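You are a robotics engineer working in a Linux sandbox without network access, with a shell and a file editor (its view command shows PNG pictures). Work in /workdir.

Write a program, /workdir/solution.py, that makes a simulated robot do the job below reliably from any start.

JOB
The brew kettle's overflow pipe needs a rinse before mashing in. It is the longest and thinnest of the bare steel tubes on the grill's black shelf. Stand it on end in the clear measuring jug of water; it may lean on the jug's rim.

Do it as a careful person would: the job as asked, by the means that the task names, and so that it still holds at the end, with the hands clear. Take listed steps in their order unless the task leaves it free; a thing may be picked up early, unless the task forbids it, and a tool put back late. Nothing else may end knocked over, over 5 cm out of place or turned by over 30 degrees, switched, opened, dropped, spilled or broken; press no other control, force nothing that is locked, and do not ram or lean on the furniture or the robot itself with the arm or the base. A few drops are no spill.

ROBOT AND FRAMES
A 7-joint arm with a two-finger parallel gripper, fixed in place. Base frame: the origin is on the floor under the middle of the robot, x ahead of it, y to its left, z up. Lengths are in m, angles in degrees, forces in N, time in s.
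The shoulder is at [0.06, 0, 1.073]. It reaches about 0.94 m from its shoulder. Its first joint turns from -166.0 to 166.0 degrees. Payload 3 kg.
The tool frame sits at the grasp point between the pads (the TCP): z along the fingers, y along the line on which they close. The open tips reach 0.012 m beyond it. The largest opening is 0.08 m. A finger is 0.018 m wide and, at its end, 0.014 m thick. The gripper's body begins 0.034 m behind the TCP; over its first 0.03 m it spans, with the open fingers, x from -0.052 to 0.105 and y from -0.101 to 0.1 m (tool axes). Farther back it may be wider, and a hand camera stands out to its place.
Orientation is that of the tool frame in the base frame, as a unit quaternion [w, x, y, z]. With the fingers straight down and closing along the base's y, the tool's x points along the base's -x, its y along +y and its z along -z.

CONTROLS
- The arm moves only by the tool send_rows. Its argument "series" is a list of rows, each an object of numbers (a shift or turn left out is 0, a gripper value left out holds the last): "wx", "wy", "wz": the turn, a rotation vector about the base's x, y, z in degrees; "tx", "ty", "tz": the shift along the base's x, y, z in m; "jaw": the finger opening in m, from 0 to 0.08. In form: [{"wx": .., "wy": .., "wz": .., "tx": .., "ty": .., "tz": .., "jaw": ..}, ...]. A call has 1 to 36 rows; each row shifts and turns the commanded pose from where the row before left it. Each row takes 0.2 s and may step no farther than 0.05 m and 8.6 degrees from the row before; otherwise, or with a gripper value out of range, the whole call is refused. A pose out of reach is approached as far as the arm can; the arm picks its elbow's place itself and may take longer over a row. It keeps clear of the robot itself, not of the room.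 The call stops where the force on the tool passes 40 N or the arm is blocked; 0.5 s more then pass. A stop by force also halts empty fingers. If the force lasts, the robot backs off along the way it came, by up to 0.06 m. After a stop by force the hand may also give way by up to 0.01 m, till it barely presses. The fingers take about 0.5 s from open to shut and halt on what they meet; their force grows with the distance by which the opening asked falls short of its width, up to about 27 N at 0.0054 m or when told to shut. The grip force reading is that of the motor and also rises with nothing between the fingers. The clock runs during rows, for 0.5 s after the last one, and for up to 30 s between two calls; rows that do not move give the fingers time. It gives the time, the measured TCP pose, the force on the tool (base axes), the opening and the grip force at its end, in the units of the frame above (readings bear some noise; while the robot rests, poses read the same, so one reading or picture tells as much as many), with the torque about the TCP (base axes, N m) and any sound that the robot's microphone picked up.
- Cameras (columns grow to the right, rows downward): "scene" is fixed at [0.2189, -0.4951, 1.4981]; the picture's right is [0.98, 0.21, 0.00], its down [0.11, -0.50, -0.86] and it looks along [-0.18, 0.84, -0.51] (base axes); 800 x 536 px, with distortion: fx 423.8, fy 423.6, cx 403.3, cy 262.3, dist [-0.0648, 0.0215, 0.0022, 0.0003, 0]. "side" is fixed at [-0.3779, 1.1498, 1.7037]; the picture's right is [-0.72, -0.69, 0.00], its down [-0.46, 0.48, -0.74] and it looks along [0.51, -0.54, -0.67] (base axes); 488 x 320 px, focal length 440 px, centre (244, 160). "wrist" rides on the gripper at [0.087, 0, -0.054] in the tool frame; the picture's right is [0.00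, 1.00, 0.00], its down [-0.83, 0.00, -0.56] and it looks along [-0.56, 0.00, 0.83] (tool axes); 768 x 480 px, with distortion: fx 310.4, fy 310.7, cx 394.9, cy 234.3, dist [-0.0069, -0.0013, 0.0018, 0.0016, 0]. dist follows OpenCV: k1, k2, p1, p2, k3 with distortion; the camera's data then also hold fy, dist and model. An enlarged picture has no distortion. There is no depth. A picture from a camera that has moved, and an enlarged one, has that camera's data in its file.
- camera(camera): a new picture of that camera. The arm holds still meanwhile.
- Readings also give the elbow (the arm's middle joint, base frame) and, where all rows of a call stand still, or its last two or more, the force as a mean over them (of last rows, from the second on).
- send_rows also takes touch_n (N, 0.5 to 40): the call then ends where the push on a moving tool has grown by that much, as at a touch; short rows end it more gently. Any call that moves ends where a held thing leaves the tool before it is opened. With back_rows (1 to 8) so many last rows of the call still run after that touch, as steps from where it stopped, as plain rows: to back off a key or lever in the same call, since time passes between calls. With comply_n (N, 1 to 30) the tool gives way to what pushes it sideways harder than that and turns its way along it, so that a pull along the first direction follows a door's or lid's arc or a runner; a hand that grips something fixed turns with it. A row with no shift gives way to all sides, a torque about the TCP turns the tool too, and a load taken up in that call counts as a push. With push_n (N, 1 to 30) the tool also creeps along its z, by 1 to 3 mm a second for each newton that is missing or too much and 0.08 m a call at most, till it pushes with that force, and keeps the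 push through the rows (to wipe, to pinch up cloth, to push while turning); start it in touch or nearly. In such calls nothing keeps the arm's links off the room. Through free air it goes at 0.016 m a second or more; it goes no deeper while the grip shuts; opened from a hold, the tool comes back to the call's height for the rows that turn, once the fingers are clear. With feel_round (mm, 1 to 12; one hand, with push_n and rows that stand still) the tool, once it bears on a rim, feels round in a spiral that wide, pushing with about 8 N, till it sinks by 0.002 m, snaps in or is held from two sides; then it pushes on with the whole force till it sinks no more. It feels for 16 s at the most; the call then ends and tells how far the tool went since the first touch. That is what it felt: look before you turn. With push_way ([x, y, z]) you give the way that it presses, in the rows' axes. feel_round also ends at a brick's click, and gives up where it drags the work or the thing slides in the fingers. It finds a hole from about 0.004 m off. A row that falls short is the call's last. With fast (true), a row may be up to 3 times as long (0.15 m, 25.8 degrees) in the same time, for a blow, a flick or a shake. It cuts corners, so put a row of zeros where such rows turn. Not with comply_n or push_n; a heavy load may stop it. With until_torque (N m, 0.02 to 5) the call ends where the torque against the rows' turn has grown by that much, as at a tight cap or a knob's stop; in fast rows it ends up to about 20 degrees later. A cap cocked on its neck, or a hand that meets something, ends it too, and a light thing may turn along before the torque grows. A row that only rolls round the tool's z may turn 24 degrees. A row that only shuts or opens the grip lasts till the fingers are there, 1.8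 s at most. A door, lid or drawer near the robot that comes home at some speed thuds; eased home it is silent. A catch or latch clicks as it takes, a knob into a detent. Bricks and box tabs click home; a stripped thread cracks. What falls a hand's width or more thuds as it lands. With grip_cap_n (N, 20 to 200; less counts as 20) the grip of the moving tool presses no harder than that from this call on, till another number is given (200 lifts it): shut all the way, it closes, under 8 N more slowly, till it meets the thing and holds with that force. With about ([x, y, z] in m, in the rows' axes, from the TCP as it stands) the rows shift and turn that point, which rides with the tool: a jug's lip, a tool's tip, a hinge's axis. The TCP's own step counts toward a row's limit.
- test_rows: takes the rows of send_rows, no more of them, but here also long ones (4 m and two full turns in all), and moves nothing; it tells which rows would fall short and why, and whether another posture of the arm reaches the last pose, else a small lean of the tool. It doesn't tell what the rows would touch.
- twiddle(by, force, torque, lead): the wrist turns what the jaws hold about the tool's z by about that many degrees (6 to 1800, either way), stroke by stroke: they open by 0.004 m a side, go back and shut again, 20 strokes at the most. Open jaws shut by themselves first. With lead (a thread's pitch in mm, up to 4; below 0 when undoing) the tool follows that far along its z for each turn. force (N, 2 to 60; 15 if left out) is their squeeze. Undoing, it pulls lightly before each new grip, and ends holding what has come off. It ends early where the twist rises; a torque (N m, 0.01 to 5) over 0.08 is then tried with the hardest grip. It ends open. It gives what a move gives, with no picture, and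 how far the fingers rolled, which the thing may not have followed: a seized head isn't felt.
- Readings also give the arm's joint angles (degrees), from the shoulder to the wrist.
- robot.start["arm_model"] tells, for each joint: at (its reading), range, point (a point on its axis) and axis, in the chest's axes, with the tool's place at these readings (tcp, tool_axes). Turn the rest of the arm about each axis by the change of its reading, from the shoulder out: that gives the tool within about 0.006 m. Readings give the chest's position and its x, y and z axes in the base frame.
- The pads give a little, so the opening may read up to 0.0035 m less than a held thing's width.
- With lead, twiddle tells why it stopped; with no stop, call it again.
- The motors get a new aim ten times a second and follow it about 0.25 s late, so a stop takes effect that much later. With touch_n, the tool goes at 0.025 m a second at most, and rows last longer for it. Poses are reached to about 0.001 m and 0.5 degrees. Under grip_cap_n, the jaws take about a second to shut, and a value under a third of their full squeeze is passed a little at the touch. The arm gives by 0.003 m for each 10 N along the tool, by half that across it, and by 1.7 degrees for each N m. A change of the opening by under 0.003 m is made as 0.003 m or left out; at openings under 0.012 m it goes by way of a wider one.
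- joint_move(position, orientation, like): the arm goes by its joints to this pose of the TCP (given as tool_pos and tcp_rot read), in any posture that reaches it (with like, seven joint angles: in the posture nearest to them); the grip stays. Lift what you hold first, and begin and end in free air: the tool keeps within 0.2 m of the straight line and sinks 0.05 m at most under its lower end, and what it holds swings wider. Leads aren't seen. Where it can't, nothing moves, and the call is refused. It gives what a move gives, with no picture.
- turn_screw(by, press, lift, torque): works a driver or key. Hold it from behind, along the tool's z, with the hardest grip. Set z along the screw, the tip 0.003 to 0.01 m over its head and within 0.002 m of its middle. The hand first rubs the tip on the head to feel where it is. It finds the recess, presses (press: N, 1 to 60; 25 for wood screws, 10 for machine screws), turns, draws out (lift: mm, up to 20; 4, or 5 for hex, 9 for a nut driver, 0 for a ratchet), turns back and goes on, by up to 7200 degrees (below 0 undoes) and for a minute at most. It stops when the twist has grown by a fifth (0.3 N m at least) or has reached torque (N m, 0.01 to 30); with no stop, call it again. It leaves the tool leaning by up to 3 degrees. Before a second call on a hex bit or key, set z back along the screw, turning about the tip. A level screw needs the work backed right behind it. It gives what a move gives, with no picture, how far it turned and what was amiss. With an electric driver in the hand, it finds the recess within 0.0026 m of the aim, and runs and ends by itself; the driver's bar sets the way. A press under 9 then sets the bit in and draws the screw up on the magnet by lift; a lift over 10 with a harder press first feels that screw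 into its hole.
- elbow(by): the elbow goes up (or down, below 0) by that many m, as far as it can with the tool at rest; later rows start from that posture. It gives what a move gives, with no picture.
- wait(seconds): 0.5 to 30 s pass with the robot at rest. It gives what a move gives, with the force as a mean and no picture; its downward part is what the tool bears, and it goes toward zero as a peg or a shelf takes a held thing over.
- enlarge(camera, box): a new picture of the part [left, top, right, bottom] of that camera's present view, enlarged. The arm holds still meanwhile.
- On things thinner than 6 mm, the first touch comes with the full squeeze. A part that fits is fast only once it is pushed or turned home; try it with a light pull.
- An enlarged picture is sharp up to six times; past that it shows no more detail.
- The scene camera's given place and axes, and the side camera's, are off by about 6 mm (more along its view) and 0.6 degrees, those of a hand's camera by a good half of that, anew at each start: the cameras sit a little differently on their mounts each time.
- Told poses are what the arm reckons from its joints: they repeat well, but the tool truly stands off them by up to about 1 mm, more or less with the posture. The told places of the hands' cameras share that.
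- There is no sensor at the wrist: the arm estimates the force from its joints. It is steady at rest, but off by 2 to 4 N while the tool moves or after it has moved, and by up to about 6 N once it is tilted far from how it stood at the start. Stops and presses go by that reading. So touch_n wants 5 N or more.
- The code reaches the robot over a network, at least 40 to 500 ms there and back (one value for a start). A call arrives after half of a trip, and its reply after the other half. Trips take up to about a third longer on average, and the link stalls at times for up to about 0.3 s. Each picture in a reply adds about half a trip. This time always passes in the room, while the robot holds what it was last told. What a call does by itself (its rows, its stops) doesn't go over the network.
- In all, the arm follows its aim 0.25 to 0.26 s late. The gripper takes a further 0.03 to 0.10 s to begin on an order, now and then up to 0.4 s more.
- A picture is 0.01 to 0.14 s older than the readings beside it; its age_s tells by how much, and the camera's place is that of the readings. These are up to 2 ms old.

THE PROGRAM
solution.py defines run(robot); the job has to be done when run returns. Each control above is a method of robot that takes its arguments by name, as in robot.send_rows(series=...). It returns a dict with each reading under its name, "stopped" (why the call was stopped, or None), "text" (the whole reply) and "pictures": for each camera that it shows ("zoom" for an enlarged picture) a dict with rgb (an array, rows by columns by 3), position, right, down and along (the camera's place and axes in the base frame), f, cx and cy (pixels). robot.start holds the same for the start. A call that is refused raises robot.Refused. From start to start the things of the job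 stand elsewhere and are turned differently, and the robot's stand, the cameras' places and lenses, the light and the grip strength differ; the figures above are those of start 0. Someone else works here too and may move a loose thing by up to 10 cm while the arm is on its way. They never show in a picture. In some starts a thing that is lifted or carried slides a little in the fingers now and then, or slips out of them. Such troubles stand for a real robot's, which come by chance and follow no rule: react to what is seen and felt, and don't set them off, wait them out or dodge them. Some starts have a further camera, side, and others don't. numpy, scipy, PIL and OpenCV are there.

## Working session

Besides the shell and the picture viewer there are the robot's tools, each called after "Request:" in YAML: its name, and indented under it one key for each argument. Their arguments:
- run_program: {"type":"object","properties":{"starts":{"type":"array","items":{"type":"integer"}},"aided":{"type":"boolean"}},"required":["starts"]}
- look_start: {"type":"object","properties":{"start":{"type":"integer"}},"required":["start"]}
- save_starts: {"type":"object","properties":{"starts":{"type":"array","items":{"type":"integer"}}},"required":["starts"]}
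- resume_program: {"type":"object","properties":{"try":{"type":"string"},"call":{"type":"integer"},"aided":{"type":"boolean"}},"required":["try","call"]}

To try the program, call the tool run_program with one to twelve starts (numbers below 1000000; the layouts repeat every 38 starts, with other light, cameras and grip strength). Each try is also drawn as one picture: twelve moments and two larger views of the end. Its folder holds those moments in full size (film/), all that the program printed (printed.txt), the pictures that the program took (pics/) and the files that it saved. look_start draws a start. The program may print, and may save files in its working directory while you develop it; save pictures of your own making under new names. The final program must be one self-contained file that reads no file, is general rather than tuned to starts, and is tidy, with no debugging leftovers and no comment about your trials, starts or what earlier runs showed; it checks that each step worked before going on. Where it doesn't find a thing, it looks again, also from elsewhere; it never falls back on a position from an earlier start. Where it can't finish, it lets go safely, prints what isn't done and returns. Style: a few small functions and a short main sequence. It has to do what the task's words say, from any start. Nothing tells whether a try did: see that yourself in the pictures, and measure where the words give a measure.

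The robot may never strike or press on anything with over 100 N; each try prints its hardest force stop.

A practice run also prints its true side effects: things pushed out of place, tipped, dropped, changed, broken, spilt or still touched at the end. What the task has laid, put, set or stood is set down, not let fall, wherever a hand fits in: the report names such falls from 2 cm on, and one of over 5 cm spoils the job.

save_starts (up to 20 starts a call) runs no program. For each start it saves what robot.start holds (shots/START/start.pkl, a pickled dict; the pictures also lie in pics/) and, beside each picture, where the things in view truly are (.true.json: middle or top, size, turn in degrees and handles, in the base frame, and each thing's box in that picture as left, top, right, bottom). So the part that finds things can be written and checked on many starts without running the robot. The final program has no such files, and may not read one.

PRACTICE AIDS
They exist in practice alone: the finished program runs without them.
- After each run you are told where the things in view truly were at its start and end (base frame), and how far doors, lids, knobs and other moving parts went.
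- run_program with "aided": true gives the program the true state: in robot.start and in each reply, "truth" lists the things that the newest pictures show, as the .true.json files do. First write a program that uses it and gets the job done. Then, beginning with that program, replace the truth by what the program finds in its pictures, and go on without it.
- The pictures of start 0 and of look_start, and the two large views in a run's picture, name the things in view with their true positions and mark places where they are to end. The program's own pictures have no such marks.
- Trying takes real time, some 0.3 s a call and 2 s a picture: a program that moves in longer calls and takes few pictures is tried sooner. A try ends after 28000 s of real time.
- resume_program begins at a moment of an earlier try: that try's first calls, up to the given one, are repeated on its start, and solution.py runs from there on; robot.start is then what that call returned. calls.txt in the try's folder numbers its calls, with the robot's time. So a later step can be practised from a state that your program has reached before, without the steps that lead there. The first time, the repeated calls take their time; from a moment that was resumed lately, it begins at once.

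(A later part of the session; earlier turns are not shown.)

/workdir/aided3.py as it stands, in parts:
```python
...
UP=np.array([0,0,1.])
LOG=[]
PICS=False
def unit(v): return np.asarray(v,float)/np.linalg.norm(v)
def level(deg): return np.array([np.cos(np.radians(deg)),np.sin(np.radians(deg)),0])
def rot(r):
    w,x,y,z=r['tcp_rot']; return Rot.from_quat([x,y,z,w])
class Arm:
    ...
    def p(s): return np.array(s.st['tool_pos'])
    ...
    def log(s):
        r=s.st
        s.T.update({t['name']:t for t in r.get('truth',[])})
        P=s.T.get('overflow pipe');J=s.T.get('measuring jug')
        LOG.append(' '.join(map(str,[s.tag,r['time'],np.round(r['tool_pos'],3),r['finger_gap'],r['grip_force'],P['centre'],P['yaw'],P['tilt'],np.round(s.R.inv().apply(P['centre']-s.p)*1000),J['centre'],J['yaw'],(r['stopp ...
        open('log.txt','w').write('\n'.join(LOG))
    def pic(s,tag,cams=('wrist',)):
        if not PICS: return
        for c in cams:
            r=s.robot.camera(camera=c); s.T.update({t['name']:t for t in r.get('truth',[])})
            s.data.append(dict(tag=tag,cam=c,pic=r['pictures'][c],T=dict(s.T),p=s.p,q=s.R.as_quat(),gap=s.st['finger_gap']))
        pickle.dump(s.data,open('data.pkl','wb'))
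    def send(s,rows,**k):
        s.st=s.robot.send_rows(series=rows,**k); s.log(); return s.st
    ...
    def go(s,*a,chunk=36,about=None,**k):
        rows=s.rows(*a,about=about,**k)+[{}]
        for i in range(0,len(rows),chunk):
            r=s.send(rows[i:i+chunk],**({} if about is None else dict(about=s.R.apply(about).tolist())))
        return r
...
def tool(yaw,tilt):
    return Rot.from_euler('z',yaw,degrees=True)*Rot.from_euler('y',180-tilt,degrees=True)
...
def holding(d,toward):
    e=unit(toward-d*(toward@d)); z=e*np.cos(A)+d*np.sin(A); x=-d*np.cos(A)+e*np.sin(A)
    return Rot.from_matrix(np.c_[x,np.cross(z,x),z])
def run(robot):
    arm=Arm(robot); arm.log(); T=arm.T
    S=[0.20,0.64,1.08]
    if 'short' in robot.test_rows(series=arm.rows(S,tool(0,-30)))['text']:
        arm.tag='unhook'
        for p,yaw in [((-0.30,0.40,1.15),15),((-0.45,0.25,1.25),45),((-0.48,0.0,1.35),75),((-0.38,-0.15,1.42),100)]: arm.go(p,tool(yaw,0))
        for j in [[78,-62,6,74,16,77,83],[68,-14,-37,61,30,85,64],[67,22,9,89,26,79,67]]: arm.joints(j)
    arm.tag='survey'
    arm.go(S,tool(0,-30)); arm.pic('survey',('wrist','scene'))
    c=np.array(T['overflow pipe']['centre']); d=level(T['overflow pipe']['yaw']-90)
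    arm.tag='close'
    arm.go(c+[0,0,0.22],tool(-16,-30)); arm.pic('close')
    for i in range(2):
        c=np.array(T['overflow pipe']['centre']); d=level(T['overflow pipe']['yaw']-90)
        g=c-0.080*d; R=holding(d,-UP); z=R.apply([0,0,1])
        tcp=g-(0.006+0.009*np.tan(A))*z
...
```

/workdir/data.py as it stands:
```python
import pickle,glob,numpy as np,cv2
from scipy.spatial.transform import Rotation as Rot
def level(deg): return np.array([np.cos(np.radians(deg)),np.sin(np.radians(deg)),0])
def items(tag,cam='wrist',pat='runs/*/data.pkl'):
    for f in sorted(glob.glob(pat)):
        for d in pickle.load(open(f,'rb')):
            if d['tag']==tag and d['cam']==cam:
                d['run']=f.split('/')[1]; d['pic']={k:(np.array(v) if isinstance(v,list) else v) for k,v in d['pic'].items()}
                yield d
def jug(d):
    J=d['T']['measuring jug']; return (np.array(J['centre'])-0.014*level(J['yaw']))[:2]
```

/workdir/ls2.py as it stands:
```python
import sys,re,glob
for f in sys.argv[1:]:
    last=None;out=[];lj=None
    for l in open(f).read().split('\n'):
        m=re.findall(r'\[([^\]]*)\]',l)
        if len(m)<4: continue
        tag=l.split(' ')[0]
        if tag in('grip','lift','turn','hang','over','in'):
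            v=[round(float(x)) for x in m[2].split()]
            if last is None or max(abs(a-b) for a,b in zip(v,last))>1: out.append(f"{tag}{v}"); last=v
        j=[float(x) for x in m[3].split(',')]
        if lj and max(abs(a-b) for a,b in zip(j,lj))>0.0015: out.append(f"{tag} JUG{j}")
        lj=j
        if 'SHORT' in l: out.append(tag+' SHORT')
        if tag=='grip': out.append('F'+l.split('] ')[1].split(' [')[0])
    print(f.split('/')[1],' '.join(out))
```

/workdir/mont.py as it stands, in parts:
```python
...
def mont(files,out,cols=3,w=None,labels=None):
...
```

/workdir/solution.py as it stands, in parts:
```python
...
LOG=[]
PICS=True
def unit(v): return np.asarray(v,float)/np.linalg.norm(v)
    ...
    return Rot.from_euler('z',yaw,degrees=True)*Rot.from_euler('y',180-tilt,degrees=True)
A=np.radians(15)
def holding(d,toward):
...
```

View /workdir/m.png

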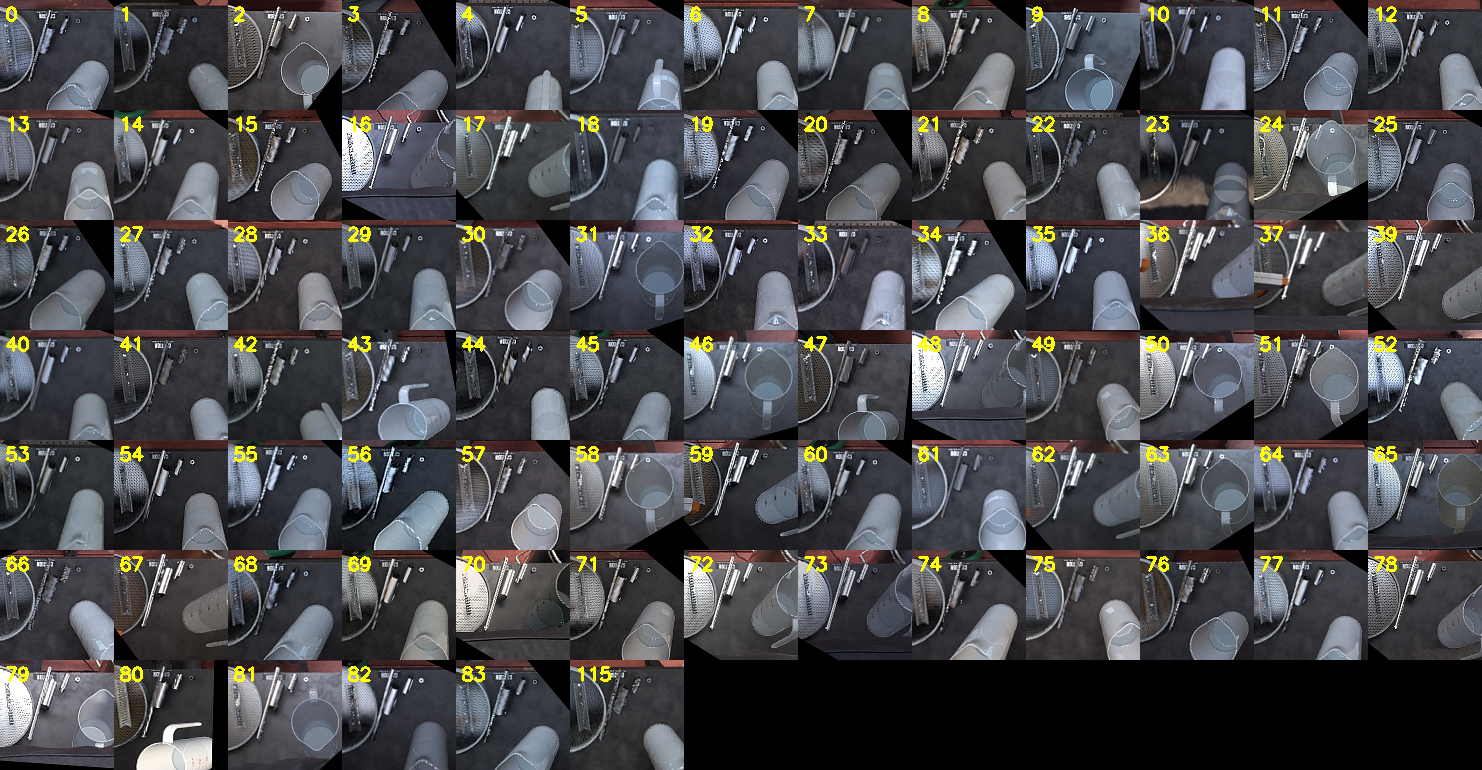

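```bash
cd /workdir && python3 - <<'E'
src=open('aided3.py').read().replace('PICS=False','PICS=True')
src=src[:src.index("    arm.tag='survey'")]
src+='''    w=robot.start['pictures']['wrist']; mount=arm.R.inv().apply(np.array(w['position'])-robot.start['tool_pos'])
    mount=rot(robot.start).inv().apply(np.array(w['position'])-robot.start['tool_pos'])
    def over(p,z,yaw):
        R=tool(yaw,-34); return np.array([p[0],p[1],z])-R.apply(mount),R
    arm.tag='survey'
    arm.go(*over([0.2,0.66],1.19,0)); arm.pic('survey')
    c=np.array(T['overflow pipe']['centre']); d=level(T['overflow pipe']['yaw']-90)
    arm.tag='close'
    arm.go(*over(c,1.03,74)); arm.go(*over(c,1.03,164)); arm.pic('closeB')
    arm.go(*over(c,1.03,74)); arm.go(*over(c,1.03,-16)); arm.pic('closeA')
    c=np.array(T['overflow pipe']['centre']); d=level(T['overflow pipe']['yaw']-90)
    g=c-0.080*d; R=holding(d,-UP); z=R.apply([0,0,1])
    tcp=g-(0.006+0.009*np.tan(A))*z
    arm.tag='hover'
    arm.go(tcp+[0,0,0.05],R,jaw=0.03)
    arm.pic('hover')
    arm.tag='down'
    arm.go(tcp+[0,0,0.005],R,step=0.015)
    arm.send([{'tz':-0.0015}]*8,touch_n=6)
    arm.tag='grip'
    arm.send([{'jaw':0.0}])
    arm.tag='lift'
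    arm.go(arm.p+[0,0,0.04],step=0.01)
    mid=arm.R.inv().apply(T['overflow pipe']['centre']-arm.p)
    arm.go([0.14,0.6,0.92],about=mid)
    arm.tag='turn'
    arm.go([0.14,0.6,0.92],w=np.array([0,0,180.]),about=mid)
    if arm.st['finger_gap']<0.005: return
    def jug():
        J=T['measuring jug']; j=np.array(J['centre'])-0.014*level(J['yaw']); j[2]=0.69; return j
    arm.tag='hang'
    arm.go(*over(jug()-[0,0.12,0],1.12,180)); arm.pic('look')
    L=np.radians(23); h=level(90); d=np.sin(L)*h-np.cos(L)*UP
    R=holding(d,level(0))
    arm.tag='over'
    mid=arm.R.inv().apply(T['overflow pipe']['centre']-arm.p)
    tip=mid+0.11*unit(mid-[0,0,0.009])
    foot=jug()+h*0.014+[0,0,0.008]
    arm.go(foot+[0,0,0.17],R,about=tip)
    arm.pic('over2')
    if arm.st['finger_gap']<0.005: return
    arm.tag='in'
    arm.go(foot-0.012*d,R,about=tip,step=0.015); arm.pic('in')
    arm.send([dict(zip(['tx','ty','tz'],map(float,d*0.002)))]*14,touch_n=5)
    arm.tag='open'
    arm.send([{'jaw':0.016},{},{'jaw':0.022},{},{'jaw':0.028},{},{'jaw':0.034},{}])
    arm.go(arm.p-0.08*R.apply([0,0,1]),step=0.015); arm.pic('back')
    arm.go(arm.p+[0,0,0.12],jaw=0.08)
    arm.go(*over(jug()-[0.0,0.0,0],1.12,180)); arm.pic('end2')
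    for i in range(3): arm.st=robot.wait(seconds=10); arm.log()
'''
open('aided4.py','w').write(src); open('solution.py','w').write(src)
E
```

```text
(no output)
```

Request:
run_program:
  starts: [80,23,47,31,41,44,46,33]
  aided: true

```text
start 80: the program ran to its end; ended at 95 s after 33 calls; force stops 0; side effects: none; picture: runs/016_start80/film.png
truly, at the start (base frame, m): overflow pipe middle [0.154, 0.588, 0.696], turned 74.0 degrees; measuring jug middle [0.297, 0.735, 0.762], turned 175.0 degrees; grain bowl middle [-0.421, 0.501, 0.79], turned -75.0 degrees
truly, at the end (base frame, m): overflow pipe middle [0.315, 0.704, 0.796], turned -118.0 degrees; measuring jug middle [0.297, 0.735, 0.762], turned 175.0 degrees; paper wad middle [0.261, 0.852, 0.715], turned -70.0 degrees; overflow inlet middle [0.133, 0.615, 0.703], turned -107.0 degrees; pipe collar middle [0.094, 0.662, 0.699], turned -112.0 degrees; pipe nut middle [0.082, 0.702, 0.694], turned -90.0 degrees; bagged spring middle [0.158, 0.498, 0.701], turned -173.0 degrees; brew sheet middle [0.139, 0.951, 0.69], its own corners [[-0.007, 1.049, 0.683], [0.008, 0.834, 0.684], [0.286, 0.853, 0.69], [0.27, 1.068, 0.69]], 100% lying open; spray bottle trigger middle [0.343, 0.331, 0.915], turned to -0.0 degrees (shut 0.0, open 20.0)
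truly, parts that move: spray bottle trigger turns from 0 (shut) to 20 (open) degrees: -0 at the start, -0 to -0 on the way, -0 at the end; tablet button slides from 0 (shut) to 1 (open) mm: -0 at the start, -0 to -0 on the way, -0 at the end; rear lid clip turns from 0 (shut) to 148 (open) degrees: -0 at the start, -0 to -0 on the way, -0 at the end; right lid clip turns from 0 (shut) to 148 (open) degrees: -0 at the start, -0 to -0 on the way, -0 at the end

start 23: the program ran to its end; ended at 110 s after 40 calls; force stops 0; side effects: none; picture: runs/016_start23/film.png
truly, at the start (base frame, m): overflow pipe middle [0.154, 0.638, 0.696], turned 74.0 degrees; measuring jug middle [0.245, 0.78, 0.762], turned 0.0 degrees
truly, at the end (base frame, m): overflow pipe middle [0.23, 0.748, 0.796], turned -112.0 degrees; measuring jug middle [0.245, 0.78, 0.762], turned 0.0 degrees; overflow inlet middle [0.133, 0.665, 0.703], turned -107.0 degrees; pipe collar middle [0.093, 0.712, 0.699], turned -112.0 degrees; pipe nut middle [0.082, 0.752, 0.694], turned -90.0 degrees; paper wad middle [0.261, 0.902, 0.715], turned -70.0 degrees; bagged spring middle [0.158, 0.548, 0.701], turned -173.0 degrees; brew sheet middle [0.139, 1.001, 0.69], its own corners [[-0.007, 1.099, 0.683], [0.008, 0.884, 0.684], [0.286, 0.903, 0.69], [0.27, 1.118, 0.69]], 100% lying open; tablet middle [0.106, 1.045, 0.695], turned -92.0 degrees; mash plate middle [0.169, 0.494, 0.696], turned -90.0 degrees; spray bottle trigger middle [0.343, 0.381, 0.915], turned to -0.0 degrees (shut 0.0, open 20.0)
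truly, parts that move: spray bottle trigger turns from 0 (shut) to 20 (open) degrees: -0 at the start, -0 to -0 on the way, -0 at the end; tablet button slides from 0 (shut) to 1 (open) mm: -0 at the start, -0 to -0 on the way, -0 at the end; rear lid clip turns from 0 (shut) to 148 (open) degrees: -0 at the start, -0 to -0 on the way, -0 at the end

start 47: the program ran to its end; ended at 88 s after 33 calls; force stops 0; side effects: none; picture: runs/016_start47/film.png
truly, at the start (base frame, m): overflow pipe middle [0.154, 0.588, 0.696], turned 74.0 degrees; measuring jug middle [0.293, 0.714, 0.762], turned -176.0 degrees; spray bottle trigger middle [0.343, 0.331, 0.915], turned to -0.0 degrees (shut 0.0, open 20.0)
truly, at the end (base frame, m): overflow pipe middle [0.288, 0.689, 0.796], turned -86.0 degrees; measuring jug middle [0.294, 0.712, 0.762], turned -178.0 degrees; paper wad middle [0.261, 0.852, 0.715], turned -70.0 degrees; overflow inlet middle [0.133, 0.615, 0.703], turned -108.0 degrees; pipe collar middle [0.093, 0.662, 0.699], turned -112.0 degrees; pipe nut middle [0.082, 0.702, 0.694], turned -90.0 degrees; spray bottle trigger middle [0.343, 0.331, 0.915], turned to -0.0 degrees (shut 0.0, open 20.0); bagged spring middle [0.158, 0.498, 0.701], turned -173.0 degrees; brew sheet middle [0.139, 0.951, 0.69], its own corners [[-0.007, 1.049, 0.683], [0.008, 0.834, 0.684], [0.286, 0.853, 0.69], [0.27, 1.068, 0.69]], 100% lying open; mash plate middle [0.169, 0.444, 0.696], turned -90.0 degrees
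truly, parts that move: spray bottle trigger turns from 0 (shut) to 20 (open) degrees: -0 at the start, -0 to -0 on the way, -0 at the end; tablet button slides from 0 (shut) to 1 (open) mm: -0 at the start, -0 to -0 on the way, -0 at the end; rear lid clip turns from 0 (shut) to 148 (open) degrees: -0 at the start, -0 to -0 on the way, -0 at the end; right lid clip turns from 0 (shut) to 148 (open) degrees: -0 at the start, -0 to -0 on the way, -0 at the end

start 31: the program ran to its end; ended at 88 s after 33 calls; force stops 0; side effects: none; picture: runs/016_start31/film.png
truly, at the start (base frame, m): overflow pipe middle [0.154, 0.638, 0.696], turned 74.0 degrees; measuring jug middle [0.245, 0.78, 0.762], turned 0.0 degrees; grain bowl middle [-0.421, 0.551, 0.79], turned -75.0 degrees
truly, at the end (base frame, m): overflow pipe middle [0.236, 0.75, 0.796], turned -117.0 degrees; measuring jug middle [0.245, 0.78, 0.762], turned 0.0 degrees; overflow inlet middle [0.133, 0.665, 0.703], turned -108.0 degrees; pipe collar middle [0.094, 0.712, 0.699], turned -112.0 degrees; pipe nut middle [0.082, 0.752, 0.694], turned -90.0 degrees; paper wad middle [0.261, 0.902, 0.715], turned -70.0 degrees; bagged spring middle [0.158, 0.548, 0.701], turned -173.0 degrees; brew sheet middle [0.139, 1.001, 0.69], its own corners [[-0.007, 1.099, 0.683], [0.008, 0.884, 0.684], [0.286, 0.903, 0.69], [0.27, 1.118, 0.69]], 100% lying open; tablet middle [0.106, 1.045, 0.695], turned -92.0 degrees; mash plate middle [0.169, 0.494, 0.696], turned -90.0 degrees; spray bottle trigger middle [0.343, 0.381, 0.915], turned to -0.0 degrees (shut 0.0, open 20.0)
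truly, parts that move: spray bottle trigger turns from 0 (shut) to 20 (open) degrees: -0 at the start, -0 to -0 on the way, -0 at the end; tablet button slides from 0 (shut) to 1 (open) mm: -0 at the start, -0 to -0 on the way, -0 at the end; rear lid clip turns from 0 (shut) to 148 (open) degrees: -0 at the start, -0 to -0 on the way, -0 at the end; right lid clip turns from 0 (shut) to 148 (open) degrees: -0 at the start, -0 to -0 on the way, -0 at the end

start 41: the program ran to its end; ended at 79 s after 33 calls; force stops 0; side effects: none; picture: runs/016_start41/film.png
truly, at the start (base frame, m): overflow pipe middle [0.154, 0.638, 0.696], turned 74.0 degrees; measuring jug middle [0.292, 0.785, 0.762], turned -4.0 degrees; spray bottle trigger middle [0.343, 0.381, 0.915], turned to -0.0 degrees (shut 0.0, open 20.0); spray bottle middle [0.338, 0.345, 0.825], turned -98.0 degrees; mash plate middle [0.169, 0.494, 0.696], turned -90.0 degrees; bagged spring middle [0.158, 0.548, 0.701], turned -173.0 degrees
truly, at the end (base frame, m): overflow pipe middle [0.27, 0.755, 0.796], turned -70.0 degrees; measuring jug middle [0.292, 0.785, 0.762], turned -4.0 degrees; paper wad middle [0.261, 0.902, 0.715], turned -70.0 degrees; overflow inlet middle [0.133, 0.665, 0.703], turned -108.0 degrees; pipe collar middle [0.094, 0.712, 0.699], turned -112.0 degrees; pipe nut middle [0.082, 0.752, 0.694], turned -90.0 degrees; bagged spring middle [0.158, 0.548, 0.701], turned -173.0 degrees; brew sheet middle [0.139, 1.001, 0.69], its own corners [[-0.007, 1.099, 0.683], [0.008, 0.884, 0.684], [0.286, 0.903, 0.69], [0.27, 1.118, 0.69]], 100% lying open; spray bottle trigger middle [0.343, 0.381, 0.915], turned to -0.0 degrees (shut 0.0, open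 20.0); tablet middle [0.106, 1.045, 0.695], turned -92.0 degrees; mash plate middle [0.169, 0.494, 0.696], turned -90.0 degrees
truly, parts that move: spray bottle trigger turns from 0 (shut) to 20 (open) degrees: -0 at the start, -0 to -0 on the way, -0 at the end; tablet button slides from 0 (shut) to 1 (open) mm: -0 at the start, -0 to -0 on the way, -0 at the end; rear lid clip turns from 0 (shut) to 148 (open) degrees: -0 at the start, -0 to -0 on the way, -0 at the end; right lid clip turns from 0 (shut) to 148 (open) degrees: -0 at the start, -0 to -0 on the way, -0 at the end

start 44: the program ran to its end; ended at 91 s after 33 calls; force stops 0; side effects: none; picture: runs/016_start44/film.png
truly, at the start (base frame, m): overflow pipe middle [0.154, 0.588, 0.696], turned 74.0 degrees; measuring jug middle [0.275, 0.726, 0.762], turned 5.0 degrees; spray bottle trigger middle [0.343, 0.331, 0.915], turned to -0.0 degrees (shut 0.0, open 20.0); spray bottle middle [0.338, 0.295, 0.825], turned -98.0 degrees
truly, at the end (base frame, m): overflow pipe middle [0.26, 0.693, 0.796], turned -60.0 degrees; measuring jug middle [0.275, 0.726, 0.762], turned 5.0 degrees; paper wad middle [0.261, 0.852, 0.715], turned -70.0 degrees; overflow inlet middle [0.133, 0.615, 0.703], turned -108.0 degrees; pipe collar middle [0.094, 0.662, 0.699], turned -112.0 degrees; pipe nut middle [0.082, 0.702, 0.694], turned -90.0 degrees; bagged spring middle [0.158, 0.498, 0.701], turned -173.0 degrees; brew sheet middle [0.139, 0.951, 0.69], its own corners [[-0.007, 1.049, 0.683], [0.008, 0.834, 0.684], [0.286, 0.853, 0.69], [0.27, 1.068, 0.69]], 100% lying open; spray bottle trigger middle [0.343, 0.331, 0.915], turned to -0.0 degrees (shut 0.0, open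 20.0); mash plate middle [0.169, 0.444, 0.696], turned -90.0 degrees; tablet middle [0.106, 0.995, 0.695], turned -92.0 degrees
truly, parts that move: spray bottle trigger turns from 0 (shut) to 20 (open) degrees: -0 at the start, -0 to -0 on the way, -0 at the end; tablet button slides from 0 (shut) to 1 (open) mm: -0 at the start, -0 to -0 on the way, -0 at the end; rear lid clip turns from 0 (shut) to 148 (open) degrees: -0 at the start, -0 to -0 on the way, -0 at the end; right lid clip turns from 0 (shut) to 148 (open) degrees: -0 at the start, -0 to -0 on the way, -0 at the end

start 46: the program ran to its end; ended at 81 s after 33 calls; force stops 0; side effects: none; picture: runs/016_start46/film.png
truly, at the start (base frame, m): overflow pipe middle [0.154, 0.638, 0.696], turned 74.0 degrees; measuring jug middle [0.249, 0.773, 0.762], turned -3.0 degrees; spray bottle trigger middle [0.343, 0.381, 0.915], turned to -0.0 degrees (shut 0.0, open 20.0)
truly, at the end (base frame, m): overflow pipe middle [0.238, 0.743, 0.796], turned -119.0 degrees; measuring jug middle [0.249, 0.773, 0.762], turned -3.0 degrees; overflow inlet middle [0.134, 0.666, 0.703], turned -106.0 degrees; pipe collar middle [0.094, 0.712, 0.699], turned -112.0 degrees; pipe nut middle [0.082, 0.752, 0.694], turned -90.0 degrees; paper wad middle [0.261, 0.902, 0.715], turned -70.0 degrees; bagged spring middle [0.158, 0.548, 0.701], turned -173.0 degrees; brew sheet middle [0.139, 1.001, 0.69], its own corners [[-0.007, 1.099, 0.683], [0.008, 0.884, 0.684], [0.286, 0.903, 0.69], [0.27, 1.118, 0.69]], 100% lying open; spray bottle trigger middle [0.343, 0.381, 0.915], turned to -0.0 degrees (shut 0.0, open 20.0); mash plate middle [0.169, 0.494, 0.696], turned -90.0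 degrees; tablet middle [0.106, 1.045, 0.695], turned -92.0 degrees
truly, parts that move: spray bottle trigger turns from 0 (shut) to 20 (open) degrees: -0 at the start, -0 to -0 on the way, -0 at the end; tablet button slides from 0 (shut) to 1 (open) mm: -0 at the start, -0 to -0 on the way, -0 at the end; rear lid clip turns from 0 (shut) to 148 (open) degrees: -0 at the start, -0 to -0 on the way, -0 at the end; right lid clip turns from 0 (shut) to 148 (open) degrees: -0 at the start, -0 to -0 on the way, -0 at the end

start 33: the program ran to its end; ended at 85 s after 33 calls; force stops 0; side effects: none; picture: runs/016_start33/film.png
truly, at the start (base frame, m): overflow pipe middle [0.154, 0.638, 0.696], turned 74.0 degrees; measuring jug middle [0.245, 0.78, 0.762], turned 0.0 degrees; spray bottle trigger middle [0.343, 0.381, 0.915], turned to -0.0 degrees (shut 0.0, open 20.0); spray bottle middle [0.338, 0.345, 0.825], turned -98.0 degrees
truly, at the end (base frame, m): overflow pipe middle [0.232, 0.75, 0.795], turned -118.0 degrees; measuring jug middle [0.245, 0.78, 0.762], turned 0.0 degrees; overflow inlet middle [0.133, 0.665, 0.703], turned -107.0 degrees; pipe collar middle [0.094, 0.712, 0.699], turned -112.0 degrees; pipe nut middle [0.082, 0.752, 0.694], turned -90.0 degrees; paper wad middle [0.261, 0.902, 0.715], turned -70.0 degrees; bagged spring middle [0.158, 0.548, 0.701], turned -173.0 degrees; brew sheet middle [0.139, 1.001, 0.69], its own corners [[-0.007, 1.099, 0.683], [0.008, 0.884, 0.684], [0.286, 0.903, 0.69], [0.27, 1.118, 0.69]], 100% lying open; tablet middle [0.106, 1.045, 0.695], turned -92.0 degrees; mash plate middle [0.169, 0.494, 0.696], turned -90.0 degrees; spray bottle trigger middle [0.343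, 0.381, 0.915], turned to -0.0 degrees (shut 0.0, open 20.0)
truly, parts that move: spray bottle trigger turns from 0 (shut) to 20 (open) degrees: -0 at the start, -0 to -0 on the way, -0 at the end; tablet button slides from 0 (shut) to 1 (open) mm: -0 at the start, -0 to -0 on the way, -0 at the end; rear lid clip turns from 0 (shut) to 148 (open) degrees: -0 at the start, -0 to -0 on the way, -0 at the end
```

```bash
cd /workdir && python3 ls2.py runs/016_*/log.txt; for s in 80 23 47 31 41 44 46 33; do echo -n "$s: "; grep -E '^(in|open)' runs/016_start$s/log.txt | sed -E 's/^([a-z]+) [0-9.]+ \[[^]]*\] [0-9.]+ [0-9.]+ \[[^,]*, [^,]*, ([^]]*)\] [-0-9.]+ ([0-9]+) .*\] [-0-9.]+ (.{0,18}).*/\1 \2 \3 \4;/' | tr '\n' ' '; echo; done; tail -12 runs/016_start47/log.txt | head -8
python3 - <<'E'
from data import *; from lib import *; from mont import mont
ims=[]
for t in ('look','over2','in','end2'):
    for d in items(t):
        if d['run'][-2:] in ('80','23','47'): ims.append(d['pic']['rgb'][100:,100:620,::-1])
mont(ims,'m.png',3)
E
```

```text
016_start23 close SHORT close SHORT close SHORT grip[-78, 0, 29] F0.0113 35.5 turn[-77, 0, 31]
016_start31 close SHORT close SHORT close SHORT grip[-78, 0, 29] F0.0115 43.0
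016_start33 close SHORT close SHORT close SHORT grip[-78, 0, 29] F0.0115 32.0 turn[-77, 0, 31]
016_start41 close SHORT close SHORT close SHORT grip[-78, 0, 30] F0.0117 24.6 turn[-76, 0, 34]
016_start44 grip[-78, -1, 30] F0.0115 32.8 turn[-80, 0, 32] hang[-79, 0, 30]
016_start46 close SHORT close SHORT close SHORT grip[-78, 0, 29] F0.0112 44.2 hang[-78, -1, 31]
016_start47 grip[-77, -1, 29] F0.0115 20.6 lift[-74, 0, 37] turn[-72, 0, 41] hang[-72, 0, 43]
016_start80 grip[-78, 0, 29] F0.0114 33.9
80: in 0.81 157  ; in 0.798 157 stopped in row 10:; open 0.796 154  ; open 0.796 154  ; open 0.796 154  ; open 0.796 154  ; open 0.796 154  ; open 0.796 154  ; open 0.796 154  ; 
23: in 0.81 157  ; in 0.798 157 stopped in row 10:; open 0.796 155  ; open 0.796 155  ; open 0.796 155  ; open 0.796 155  ; open 0.796 155  ; open 0.796 155  ; open 0.796 155  ; 
47: in 0.809 155  ; in 0.796 155 stopped in row 10:; open 0.796 155  ; open 0.796 155  ; open 0.796 155  ; open 0.796 155  ; open 0.796 155  ; open 0.796 155  ; open 0.796 155  ; 
31: in 0.811 157  ; in 0.797 156 stopped in row 10:; open 0.796 155  ; open 0.796 155  ; open 0.796 155  ; open 0.796 155  ; open 0.796 155  ; open 0.796 155  ; open 0.796 155  ; 
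41: in 0.811 157  ; in 0.798 157 stopped in row 10:; open 0.796 155  ; open 0.796 155  ; open 0.796 155  ; open 0.796 155  ; open 0.796 155  ; open 0.796 155  ; open 0.796 155  ; 
44: in 0.81 157  ; in 0.798 157 stopped in row 10:; open 0.796 155  ; open 0.796 155  ; open 0.796 155  ; open 0.796 155  ; open 0.796 155  ; open 0.796 155  ; open 0.796 155  ; 
46: in 0.81 157  ; in 0.797 156 stopped in row 10:; open 0.796 155  ; open 0.796 155  ; open 0.796 155  ; open 0.796 155  ; open 0.796 155  ; open 0.796 155  ; open 0.796 155  ; 
33: in 0.81 157  ; in 0.798 157 stopped in row 10:; open 0.795 154  ; open 0.795 154  ; open 0.795 154  ; open 0.795 154  ; open 0.795 154  ; open 0.795 154  ; open 0.795 154  ; 
turn 36.3 [0.218 0.577 0.929] 0.0115 20.1 [0.141, 0.6, 0.908] -106.0 98 [-72.  -0.  41.] [0.293, 0.714, 0.762] -176.0  
hang 38.9 [0.265 0.596 1.028] 0.0115 20.6 [0.229, 0.595, 0.952] -87.0 148 [-72.   0.  43.] [0.293, 0.714, 0.762] -176.0  
over 41.3 [0.265 0.657 1.043] 0.0115 19.8 [0.287, 0.688, 0.968] -87.0 156 [-72.   0.  42.] [0.293, 0.714, 0.762] -176.0  
in 44.4 [0.265 0.65  0.884] 0.0115 20.2 [0.288, 0.682, 0.809] -87.0 155 [-73.   0.  43.] [0.294, 0.713, 0.763] -178.0  
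in 47.1 [0.265 0.657 0.87 ] 0.0115 19.8 [0.288, 0.689, 0.796] -86.0 155 [-72.  -0.  43.] [0.294, 0.712, 0.762] -178.0 stopped in row 10: the force on the tool 
open 49.5 [0.264 0.656 0.87 ] 0.0338 0.1 [0.288, 0.689, 0.796] -86.0 155 [-72.  -1.  44.] [0.294, 0.712, 0.762] -178.0  
open 51.5 [0.187 0.648 0.889] 0.0338 0.1 [0.288, 0.689, 0.796] -86.0 155 [-73.  -2. 124.] [0.294, 0.712, 0.762] -178.0  
open 53.3 [0.187 0.648 1.009] 0.0799 0.1 [0.288, 0.689, 0.796] -86.0 155 [-179.   44.  152.] [0.294, 0.712, 0.762] -178.0  
```

View /workdir/m.png

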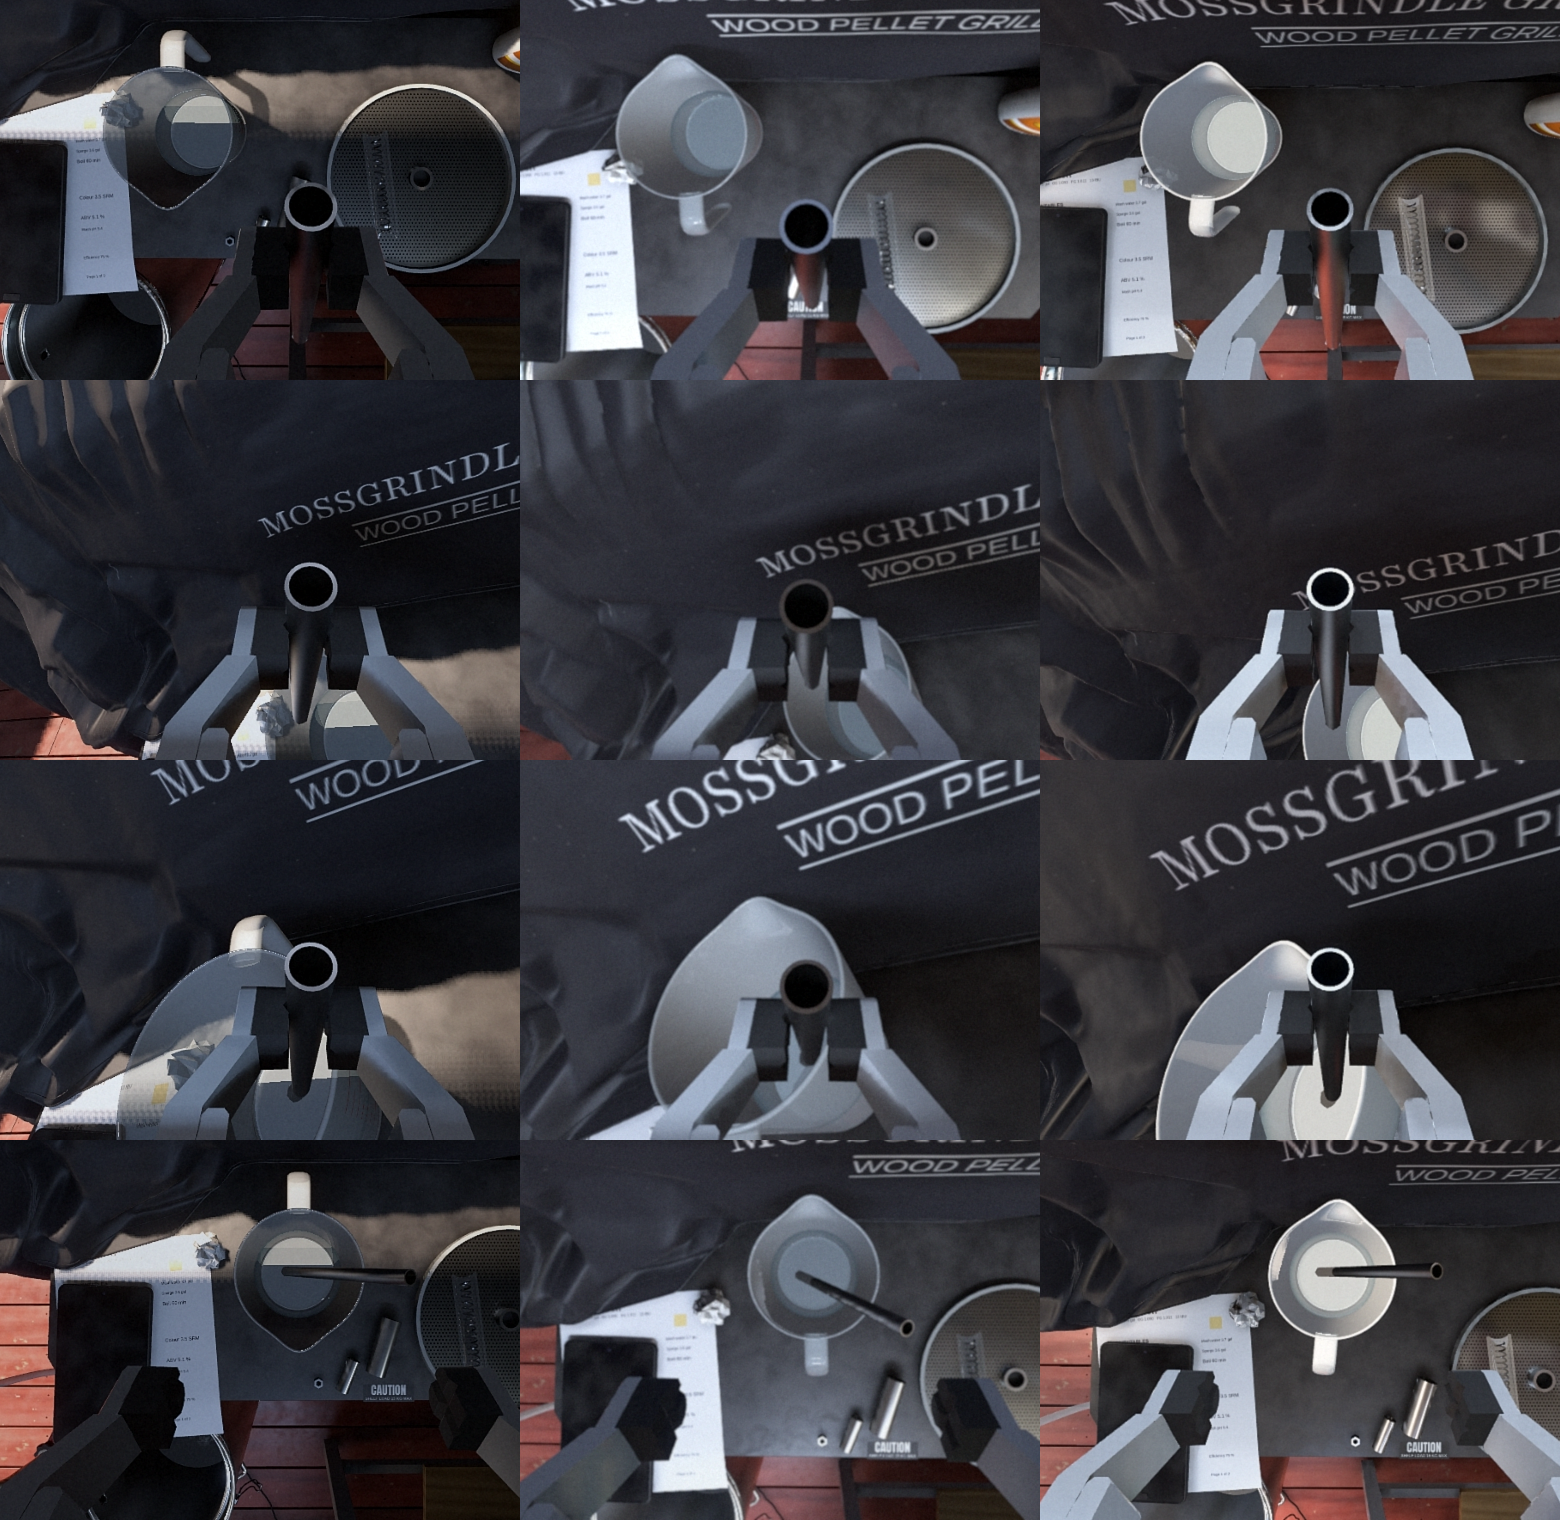

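```bash
cd /workdir && grep -E '^(close|survey)' runs/016_start31/log.txt | cut -c1-60; python3 - <<'E'
src=open('aided4.py').read().replace('PICS=True','PICS=False').replace('A=np.radians(15)','A=np.radians(0)').replace('c-0.080*d','c-0.087*d').replace('mid-[0,0,0.009]','mid-[0,0,0.006]')
src=src.replace("    arm.go(*over(c,1.03,74)); arm.go(*over(c,1.03,164)); arm.pic('closeB')\n    arm.go(*over(c,1.03,74)); ","    ")
src=src.replace("    for i in range(3): arm.st=robot.wait(seconds=10); arm.log()\n","")
src=src.replace("    arm.tag='open'\n","""    arm.tag='open'
""").replace("    arm.go(arm.p-0.08*R.apply([0,0,1]),step=0.015); arm.pic('back')\n","""    arm.tag='probe'
    for i in range(8): arm.go(arm.p+[0,0,-0.003])
    arm.go(arm.p+[0,0,0.024])
    arm.tag='back'
    arm.go(arm.p-0.08*R.apply([0,0,1]),step=0.015); arm.pic('back')
""").replace("    for i in range(8): arm.go(arm.p+[0,0,-0.003])\n    arm.go(arm.p+[0,0,0.024])\n","    for i in range(8): arm.go(arm.p+0.003*d)\n    arm.go(arm.p-0.024*d)\n")
open('solution.py','w').write(src)
E
```

```text
survey 3.9 [0.242 0.66  1.097] 0.0799 0.0 [0.154, 0.638, 0.6
close 6.8 [0.194 0.67  0.999] 0.0799 0.1 [0.154, 0.638, 0.69
close 7.8 [0.192 0.667 0.996] 0.0799 0.1 [0.154, 0.638, 0.69
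close 9.2 [0.19  0.667 0.994] 0.0799 0.0 [0.154, 0.638, 0.69
close 12.5 [0.194 0.626 0.937] 0.0799 0.1 [0.154, 0.638, 0.6
```

Request:
run_program:
  starts: [13,47,48]
  aided: true

```text
start 13: the program ran to its end; ended at 54 s after 27 calls; force stops 0; side effects: none; picture: runs/017_start13/film.png
truly, at the start (base frame, m): overflow pipe middle [0.104, 0.588, 0.696], turned 74.0 degrees; measuring jug middle [0.195, 0.73, 0.762], turned 0.0 degrees; spray bottle trigger middle [0.293, 0.331, 0.915], turned to -0.0 degrees (shut 0.0, open 20.0); spray bottle middle [0.288, 0.295, 0.825], turned -98.0 degrees; mash plate middle [0.119, 0.444, 0.696], turned -90.0 degrees; bagged spring middle [0.108, 0.498, 0.701], turned -173.0 degrees
truly, at the end (base frame, m): overflow pipe middle [0.175, 0.7, 0.796], turned -113.0 degrees; measuring jug middle [0.195, 0.73, 0.762], turned 0.0 degrees; overflow inlet middle [0.083, 0.615, 0.703], turned -108.0 degrees; pipe collar middle [0.043, 0.662, 0.699], turned -112.0 degrees; pipe nut middle [0.032, 0.702, 0.694], turned -90.0 degrees; paper wad middle [0.211, 0.852, 0.715], turned -70.0 degrees; bagged spring middle [0.108, 0.498, 0.701], turned -173.0 degrees; brew sheet middle [0.089, 0.951, 0.69], its own corners [[-0.057, 1.049, 0.683], [-0.042, 0.834, 0.684], [0.236, 0.853, 0.69], [0.22, 1.068, 0.69]], 100% lying open; tablet middle [0.056, 0.995, 0.695], turned -92.0 degrees; mash plate middle [0.119, 0.444, 0.696], turned -90.0 degrees; spray bottle trigger middle [0.293, 0.331, 0.915], turned to -0.0 degrees (shut 0.0, open 20.0)
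truly, parts that move: spray bottle trigger turns from 0 (shut) to 20 (open) degrees: -0 at the start, -0 to -0 on the way, -0 at the end; rear lid clip turns from 0 (shut) to 148 (open) degrees: -0 at the start, -0 to -0 on the way, -0 at the end

start 47: the program ran to its end; ended at 53 s after 27 calls; force stops 0; side effects: none; picture: runs/017_start47/film.png
truly, at the start (base frame, m): overflow pipe middle [0.154, 0.588, 0.696], turned 74.0 degrees; measuring jug middle [0.293, 0.714, 0.762], turned -176.0 degrees; spray bottle trigger middle [0.343, 0.331, 0.915], turned to -0.0 degrees (shut 0.0, open 20.0)
truly, at the end (base frame, m): overflow pipe middle [0.303, 0.687, 0.795], turned -61.0 degrees; measuring jug middle [0.293, 0.714, 0.762], turned -176.0 degrees; paper wad middle [0.261, 0.852, 0.715], turned -70.0 degrees; overflow inlet middle [0.133, 0.615, 0.703], turned -107.0 degrees; pipe collar middle [0.093, 0.662, 0.699], turned -112.0 degrees; pipe nut middle [0.082, 0.702, 0.694], turned -90.0 degrees; bagged spring middle [0.158, 0.498, 0.701], turned -173.0 degrees; spray bottle trigger middle [0.343, 0.331, 0.915], turned to -0.0 degrees (shut 0.0, open 20.0); brew sheet middle [0.139, 0.951, 0.69], its own corners [[-0.007, 1.049, 0.683], [0.008, 0.834, 0.684], [0.286, 0.853, 0.69], [0.27, 1.068, 0.69]], 100% lying open; mash plate middle [0.169, 0.444, 0.696], turned -90.0 degrees
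truly, parts that move: spray bottle trigger turns from 0 (shut) to 20 (open) degrees: -0 at the start, -0 to -0 on the way, -0 at the end; tablet button slides from 0 (shut) to 1 (open) mm: -0 at the start, -0 to -0 on the way, -0 at the end; rear lid clip turns from 0 (shut) to 148 (open) degrees: -0 at the start, -0 to -0 on the way, -0 at the end; right lid clip turns from 0 (shut) to 148 (open) degrees: -0 at the start, -0 to -0 on the way, -0 at the end

start 48: the program ran to its end; ended at 60 s after 27 calls; force stops 0; side effects: none; picture: runs/017_start48/film.png
truly, at the start (base frame, m): overflow pipe middle [0.104, 0.588, 0.696], turned 74.0 degrees; measuring jug middle [0.195, 0.73, 0.762], turned 0.0 degrees; grain bowl middle [-0.471, 0.501, 0.79], turned -75.0 degrees
truly, at the end (base frame, m): overflow pipe middle [0.186, 0.719, 0.789], turned -120.0 degrees; measuring jug middle [0.198, 0.736, 0.762], turned -6.0 degrees; paper wad middle [0.211, 0.852, 0.715], turned -70.0 degrees; pipe collar middle [0.043, 0.662, 0.699], turned -112.0 degrees; overflow inlet middle [0.083, 0.615, 0.703], turned -108.0 degrees; pipe nut middle [0.032, 0.702, 0.694], turned -90.0 degrees; brew sheet middle [0.089, 0.951, 0.69], its own corners [[-0.057, 1.049, 0.683], [-0.042, 0.834, 0.684], [0.236, 0.853, 0.69], [0.22, 1.068, 0.69]], 100% lying open; bagged spring middle [0.108, 0.498, 0.701], turned -173.0 degrees; tablet middle [0.056, 0.995, 0.695], turned -92.0 degrees; mash plate middle [0.119, 0.444, 0.696], turned -90.0 degrees; spray bottle trigger middle [0.293, 0.331, 0.915], turned to -0.0 degrees (shut 0.0, open 20.0)
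truly, parts that move: spray bottle trigger turns from 0 (shut) to 20 (open) degrees: -0 at the start, -0 to -0 on the way, -0 at the end; tablet button slides from 0 (shut) to 1 (open) mm: -0 at the start, -0 to -0 on the way, -0 at the end; rear lid clip turns from 0 (shut) to 148 (open) degrees: -0 at the start, -0 to -0 on the way, -0 at the end; right lid clip turns from 0 (shut) to 148 (open) degrees: -0 at the start, -0 to -0 on the way, -0 at the end
```

```bash
cd /workdir && python3 ls2.py runs/017_*/log.txt; grep -E '^(in|probe)' runs/017_start48/log.txt | cut -c1-150;  grep -E '^(probe)' runs/017_start13/log.txt | cut -c1-150 | tail -3; python3 - <<'E'
import numpy as np
from scipy.optimize import minimize
from scipy.spatial.transform import Rotation as Rot
from kin import frames
def tool(yaw,tilt): return Rot.from_euler('z',yaw,degrees=True)*Rot.from_euler('y',180-tilt,degrees=True)
def margin(p,R):
    # wrist (joint 7 origin) distance from the shoulder
    w=np.array(p)-R.apply([0,0,0.207]); return np.linalg.norm(w-[0.06,0,1.073])
for yaw in(-16,74,164,254):
  print(yaw,[round(margin(np.array([0.154,0.638,1.03])-tool(yaw,t).apply([0.087,0,-0.054]),tool(yaw,t)),3) for t in(-34,-20,-10,0)])
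print(margin([0.07,0.66,0.70],tool(-16,0)),margin([0.194,0.67,0.999],tool(74,-34)))
E
```

```text
017_start13 grip[-87, -1, 8] F0.0113 40.9 turn[-86, 0, 10]
017_start47 grip[-87, 0, 7] F0.0115 20.1 over[-89, 1, 7]
017_start48 grip[-88, -1, 6] F0.0115 23.4 over[-89, 1, 7] probe JUG[0.198, 0.735, 0.762]
in 34.4 [0.176 0.663 0.892] 0.0115 23.3 [0.182, 0.696, 0.81] -90.0 157 [-88.   1.   7.] [0.195, 0.73, 0.762] 0.0  
in 36.9 [0.176 0.669 0.88 ] 0.0115 23.0 [0.182, 0.702, 0.798] -90.0 157 [-88.   1.   7.] [0.195, 0.73, 0.762] 0.0 stopped in row 9: the force on the t
probe 41.5 [0.176 0.668 0.879] 0.0335 0.0 [0.183, 0.702, 0.795] -87.0 153 [-90.   2.   8.] [0.195, 0.73, 0.762] 0.0  
probe 42.9 [0.176 0.67  0.878] 0.0335 0.0 [0.183, 0.702, 0.795] -88.0 153 [-88.   3.   8.] [0.195, 0.731, 0.762] -1.0  
probe 44.3 [0.176 0.671 0.876] 0.0336 0.5 [0.183, 0.714, 0.79] -115.0 147 [-96.  -4.   9.] [0.195, 0.731, 0.762] -1.0  
probe 45.7 [0.176 0.673 0.875] 0.0336 0.1 [0.184, 0.715, 0.79] -116.0 147 [-95.  -4.  10.] [0.194, 0.732, 0.763] -2.0  
probe 47.1 [0.176 0.673 0.874] 0.0336 0.5 [0.184, 0.715, 0.79] -117.0 147 [-93.  -4.  10.] [0.194, 0.732, 0.763] -2.0  
probe 48.5 [0.175 0.675 0.863] 0.0335 0.0 [0.186, 0.718, 0.789] -119.0 147 [-85. -10.  11.] [0.198, 0.735, 0.762] -5.0  
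probe 49.9 [0.176 0.677 0.86 ] 0.0335 0.0 [0.186, 0.718, 0.789] -119.0 147 [-81. -10.  11.] [0.198, 0.735, 0.762] -5.0  
probe 51.3 [0.176 0.678 0.857] 0.0335 0.0 [0.186, 0.719, 0.789] -120.0 147 [-79. -11.  11.] [0.198, 0.736, 0.762] -6.0  
probe 52.7 [0.176 0.668 0.879] 0.0335 0.1 [0.186, 0.719, 0.789] -120.0 147 [-103.  -12.   10.] [0.198, 0.736, 0.762] -6.0  
probe 44.6 [0.163 0.677 0.858] 0.0342 0.1 [0.175, 0.7, 0.796] -113.0 154 [-66.   3.  11.] [0.195, 0.73, 0.762] 0.0  
probe 45.8 [0.164 0.679 0.855] 0.0342 0.0 [0.175, 0.7, 0.796] -113.0 154 [-63.   4.  11.] [0.195, 0.73, 0.762] 0.0  
probe 47.0 [0.163 0.67  0.878] 0.0342 0.0 [0.175, 0.7, 0.796] -113.0 154 [-87.   4.  11.] [0.195, 0.73, 0.762] 0.0  
-16 [np.float64(0.644), np.float64(0.645), np.float64(0.646), np.float64(0.649)]
74 [np.float64(0.802), np.float64(0.781), np.float64(0.762), np.float64(0.739)]
164 [np.float64(0.685), np.float64(0.68), np.float64(0.675), np.float64(0.671)]
254 [np.float64(0.49), np.float64(0.517), np.float64(0.542), np.float64(0.569)]
0.6806291207405102 0.8046326109627586
```

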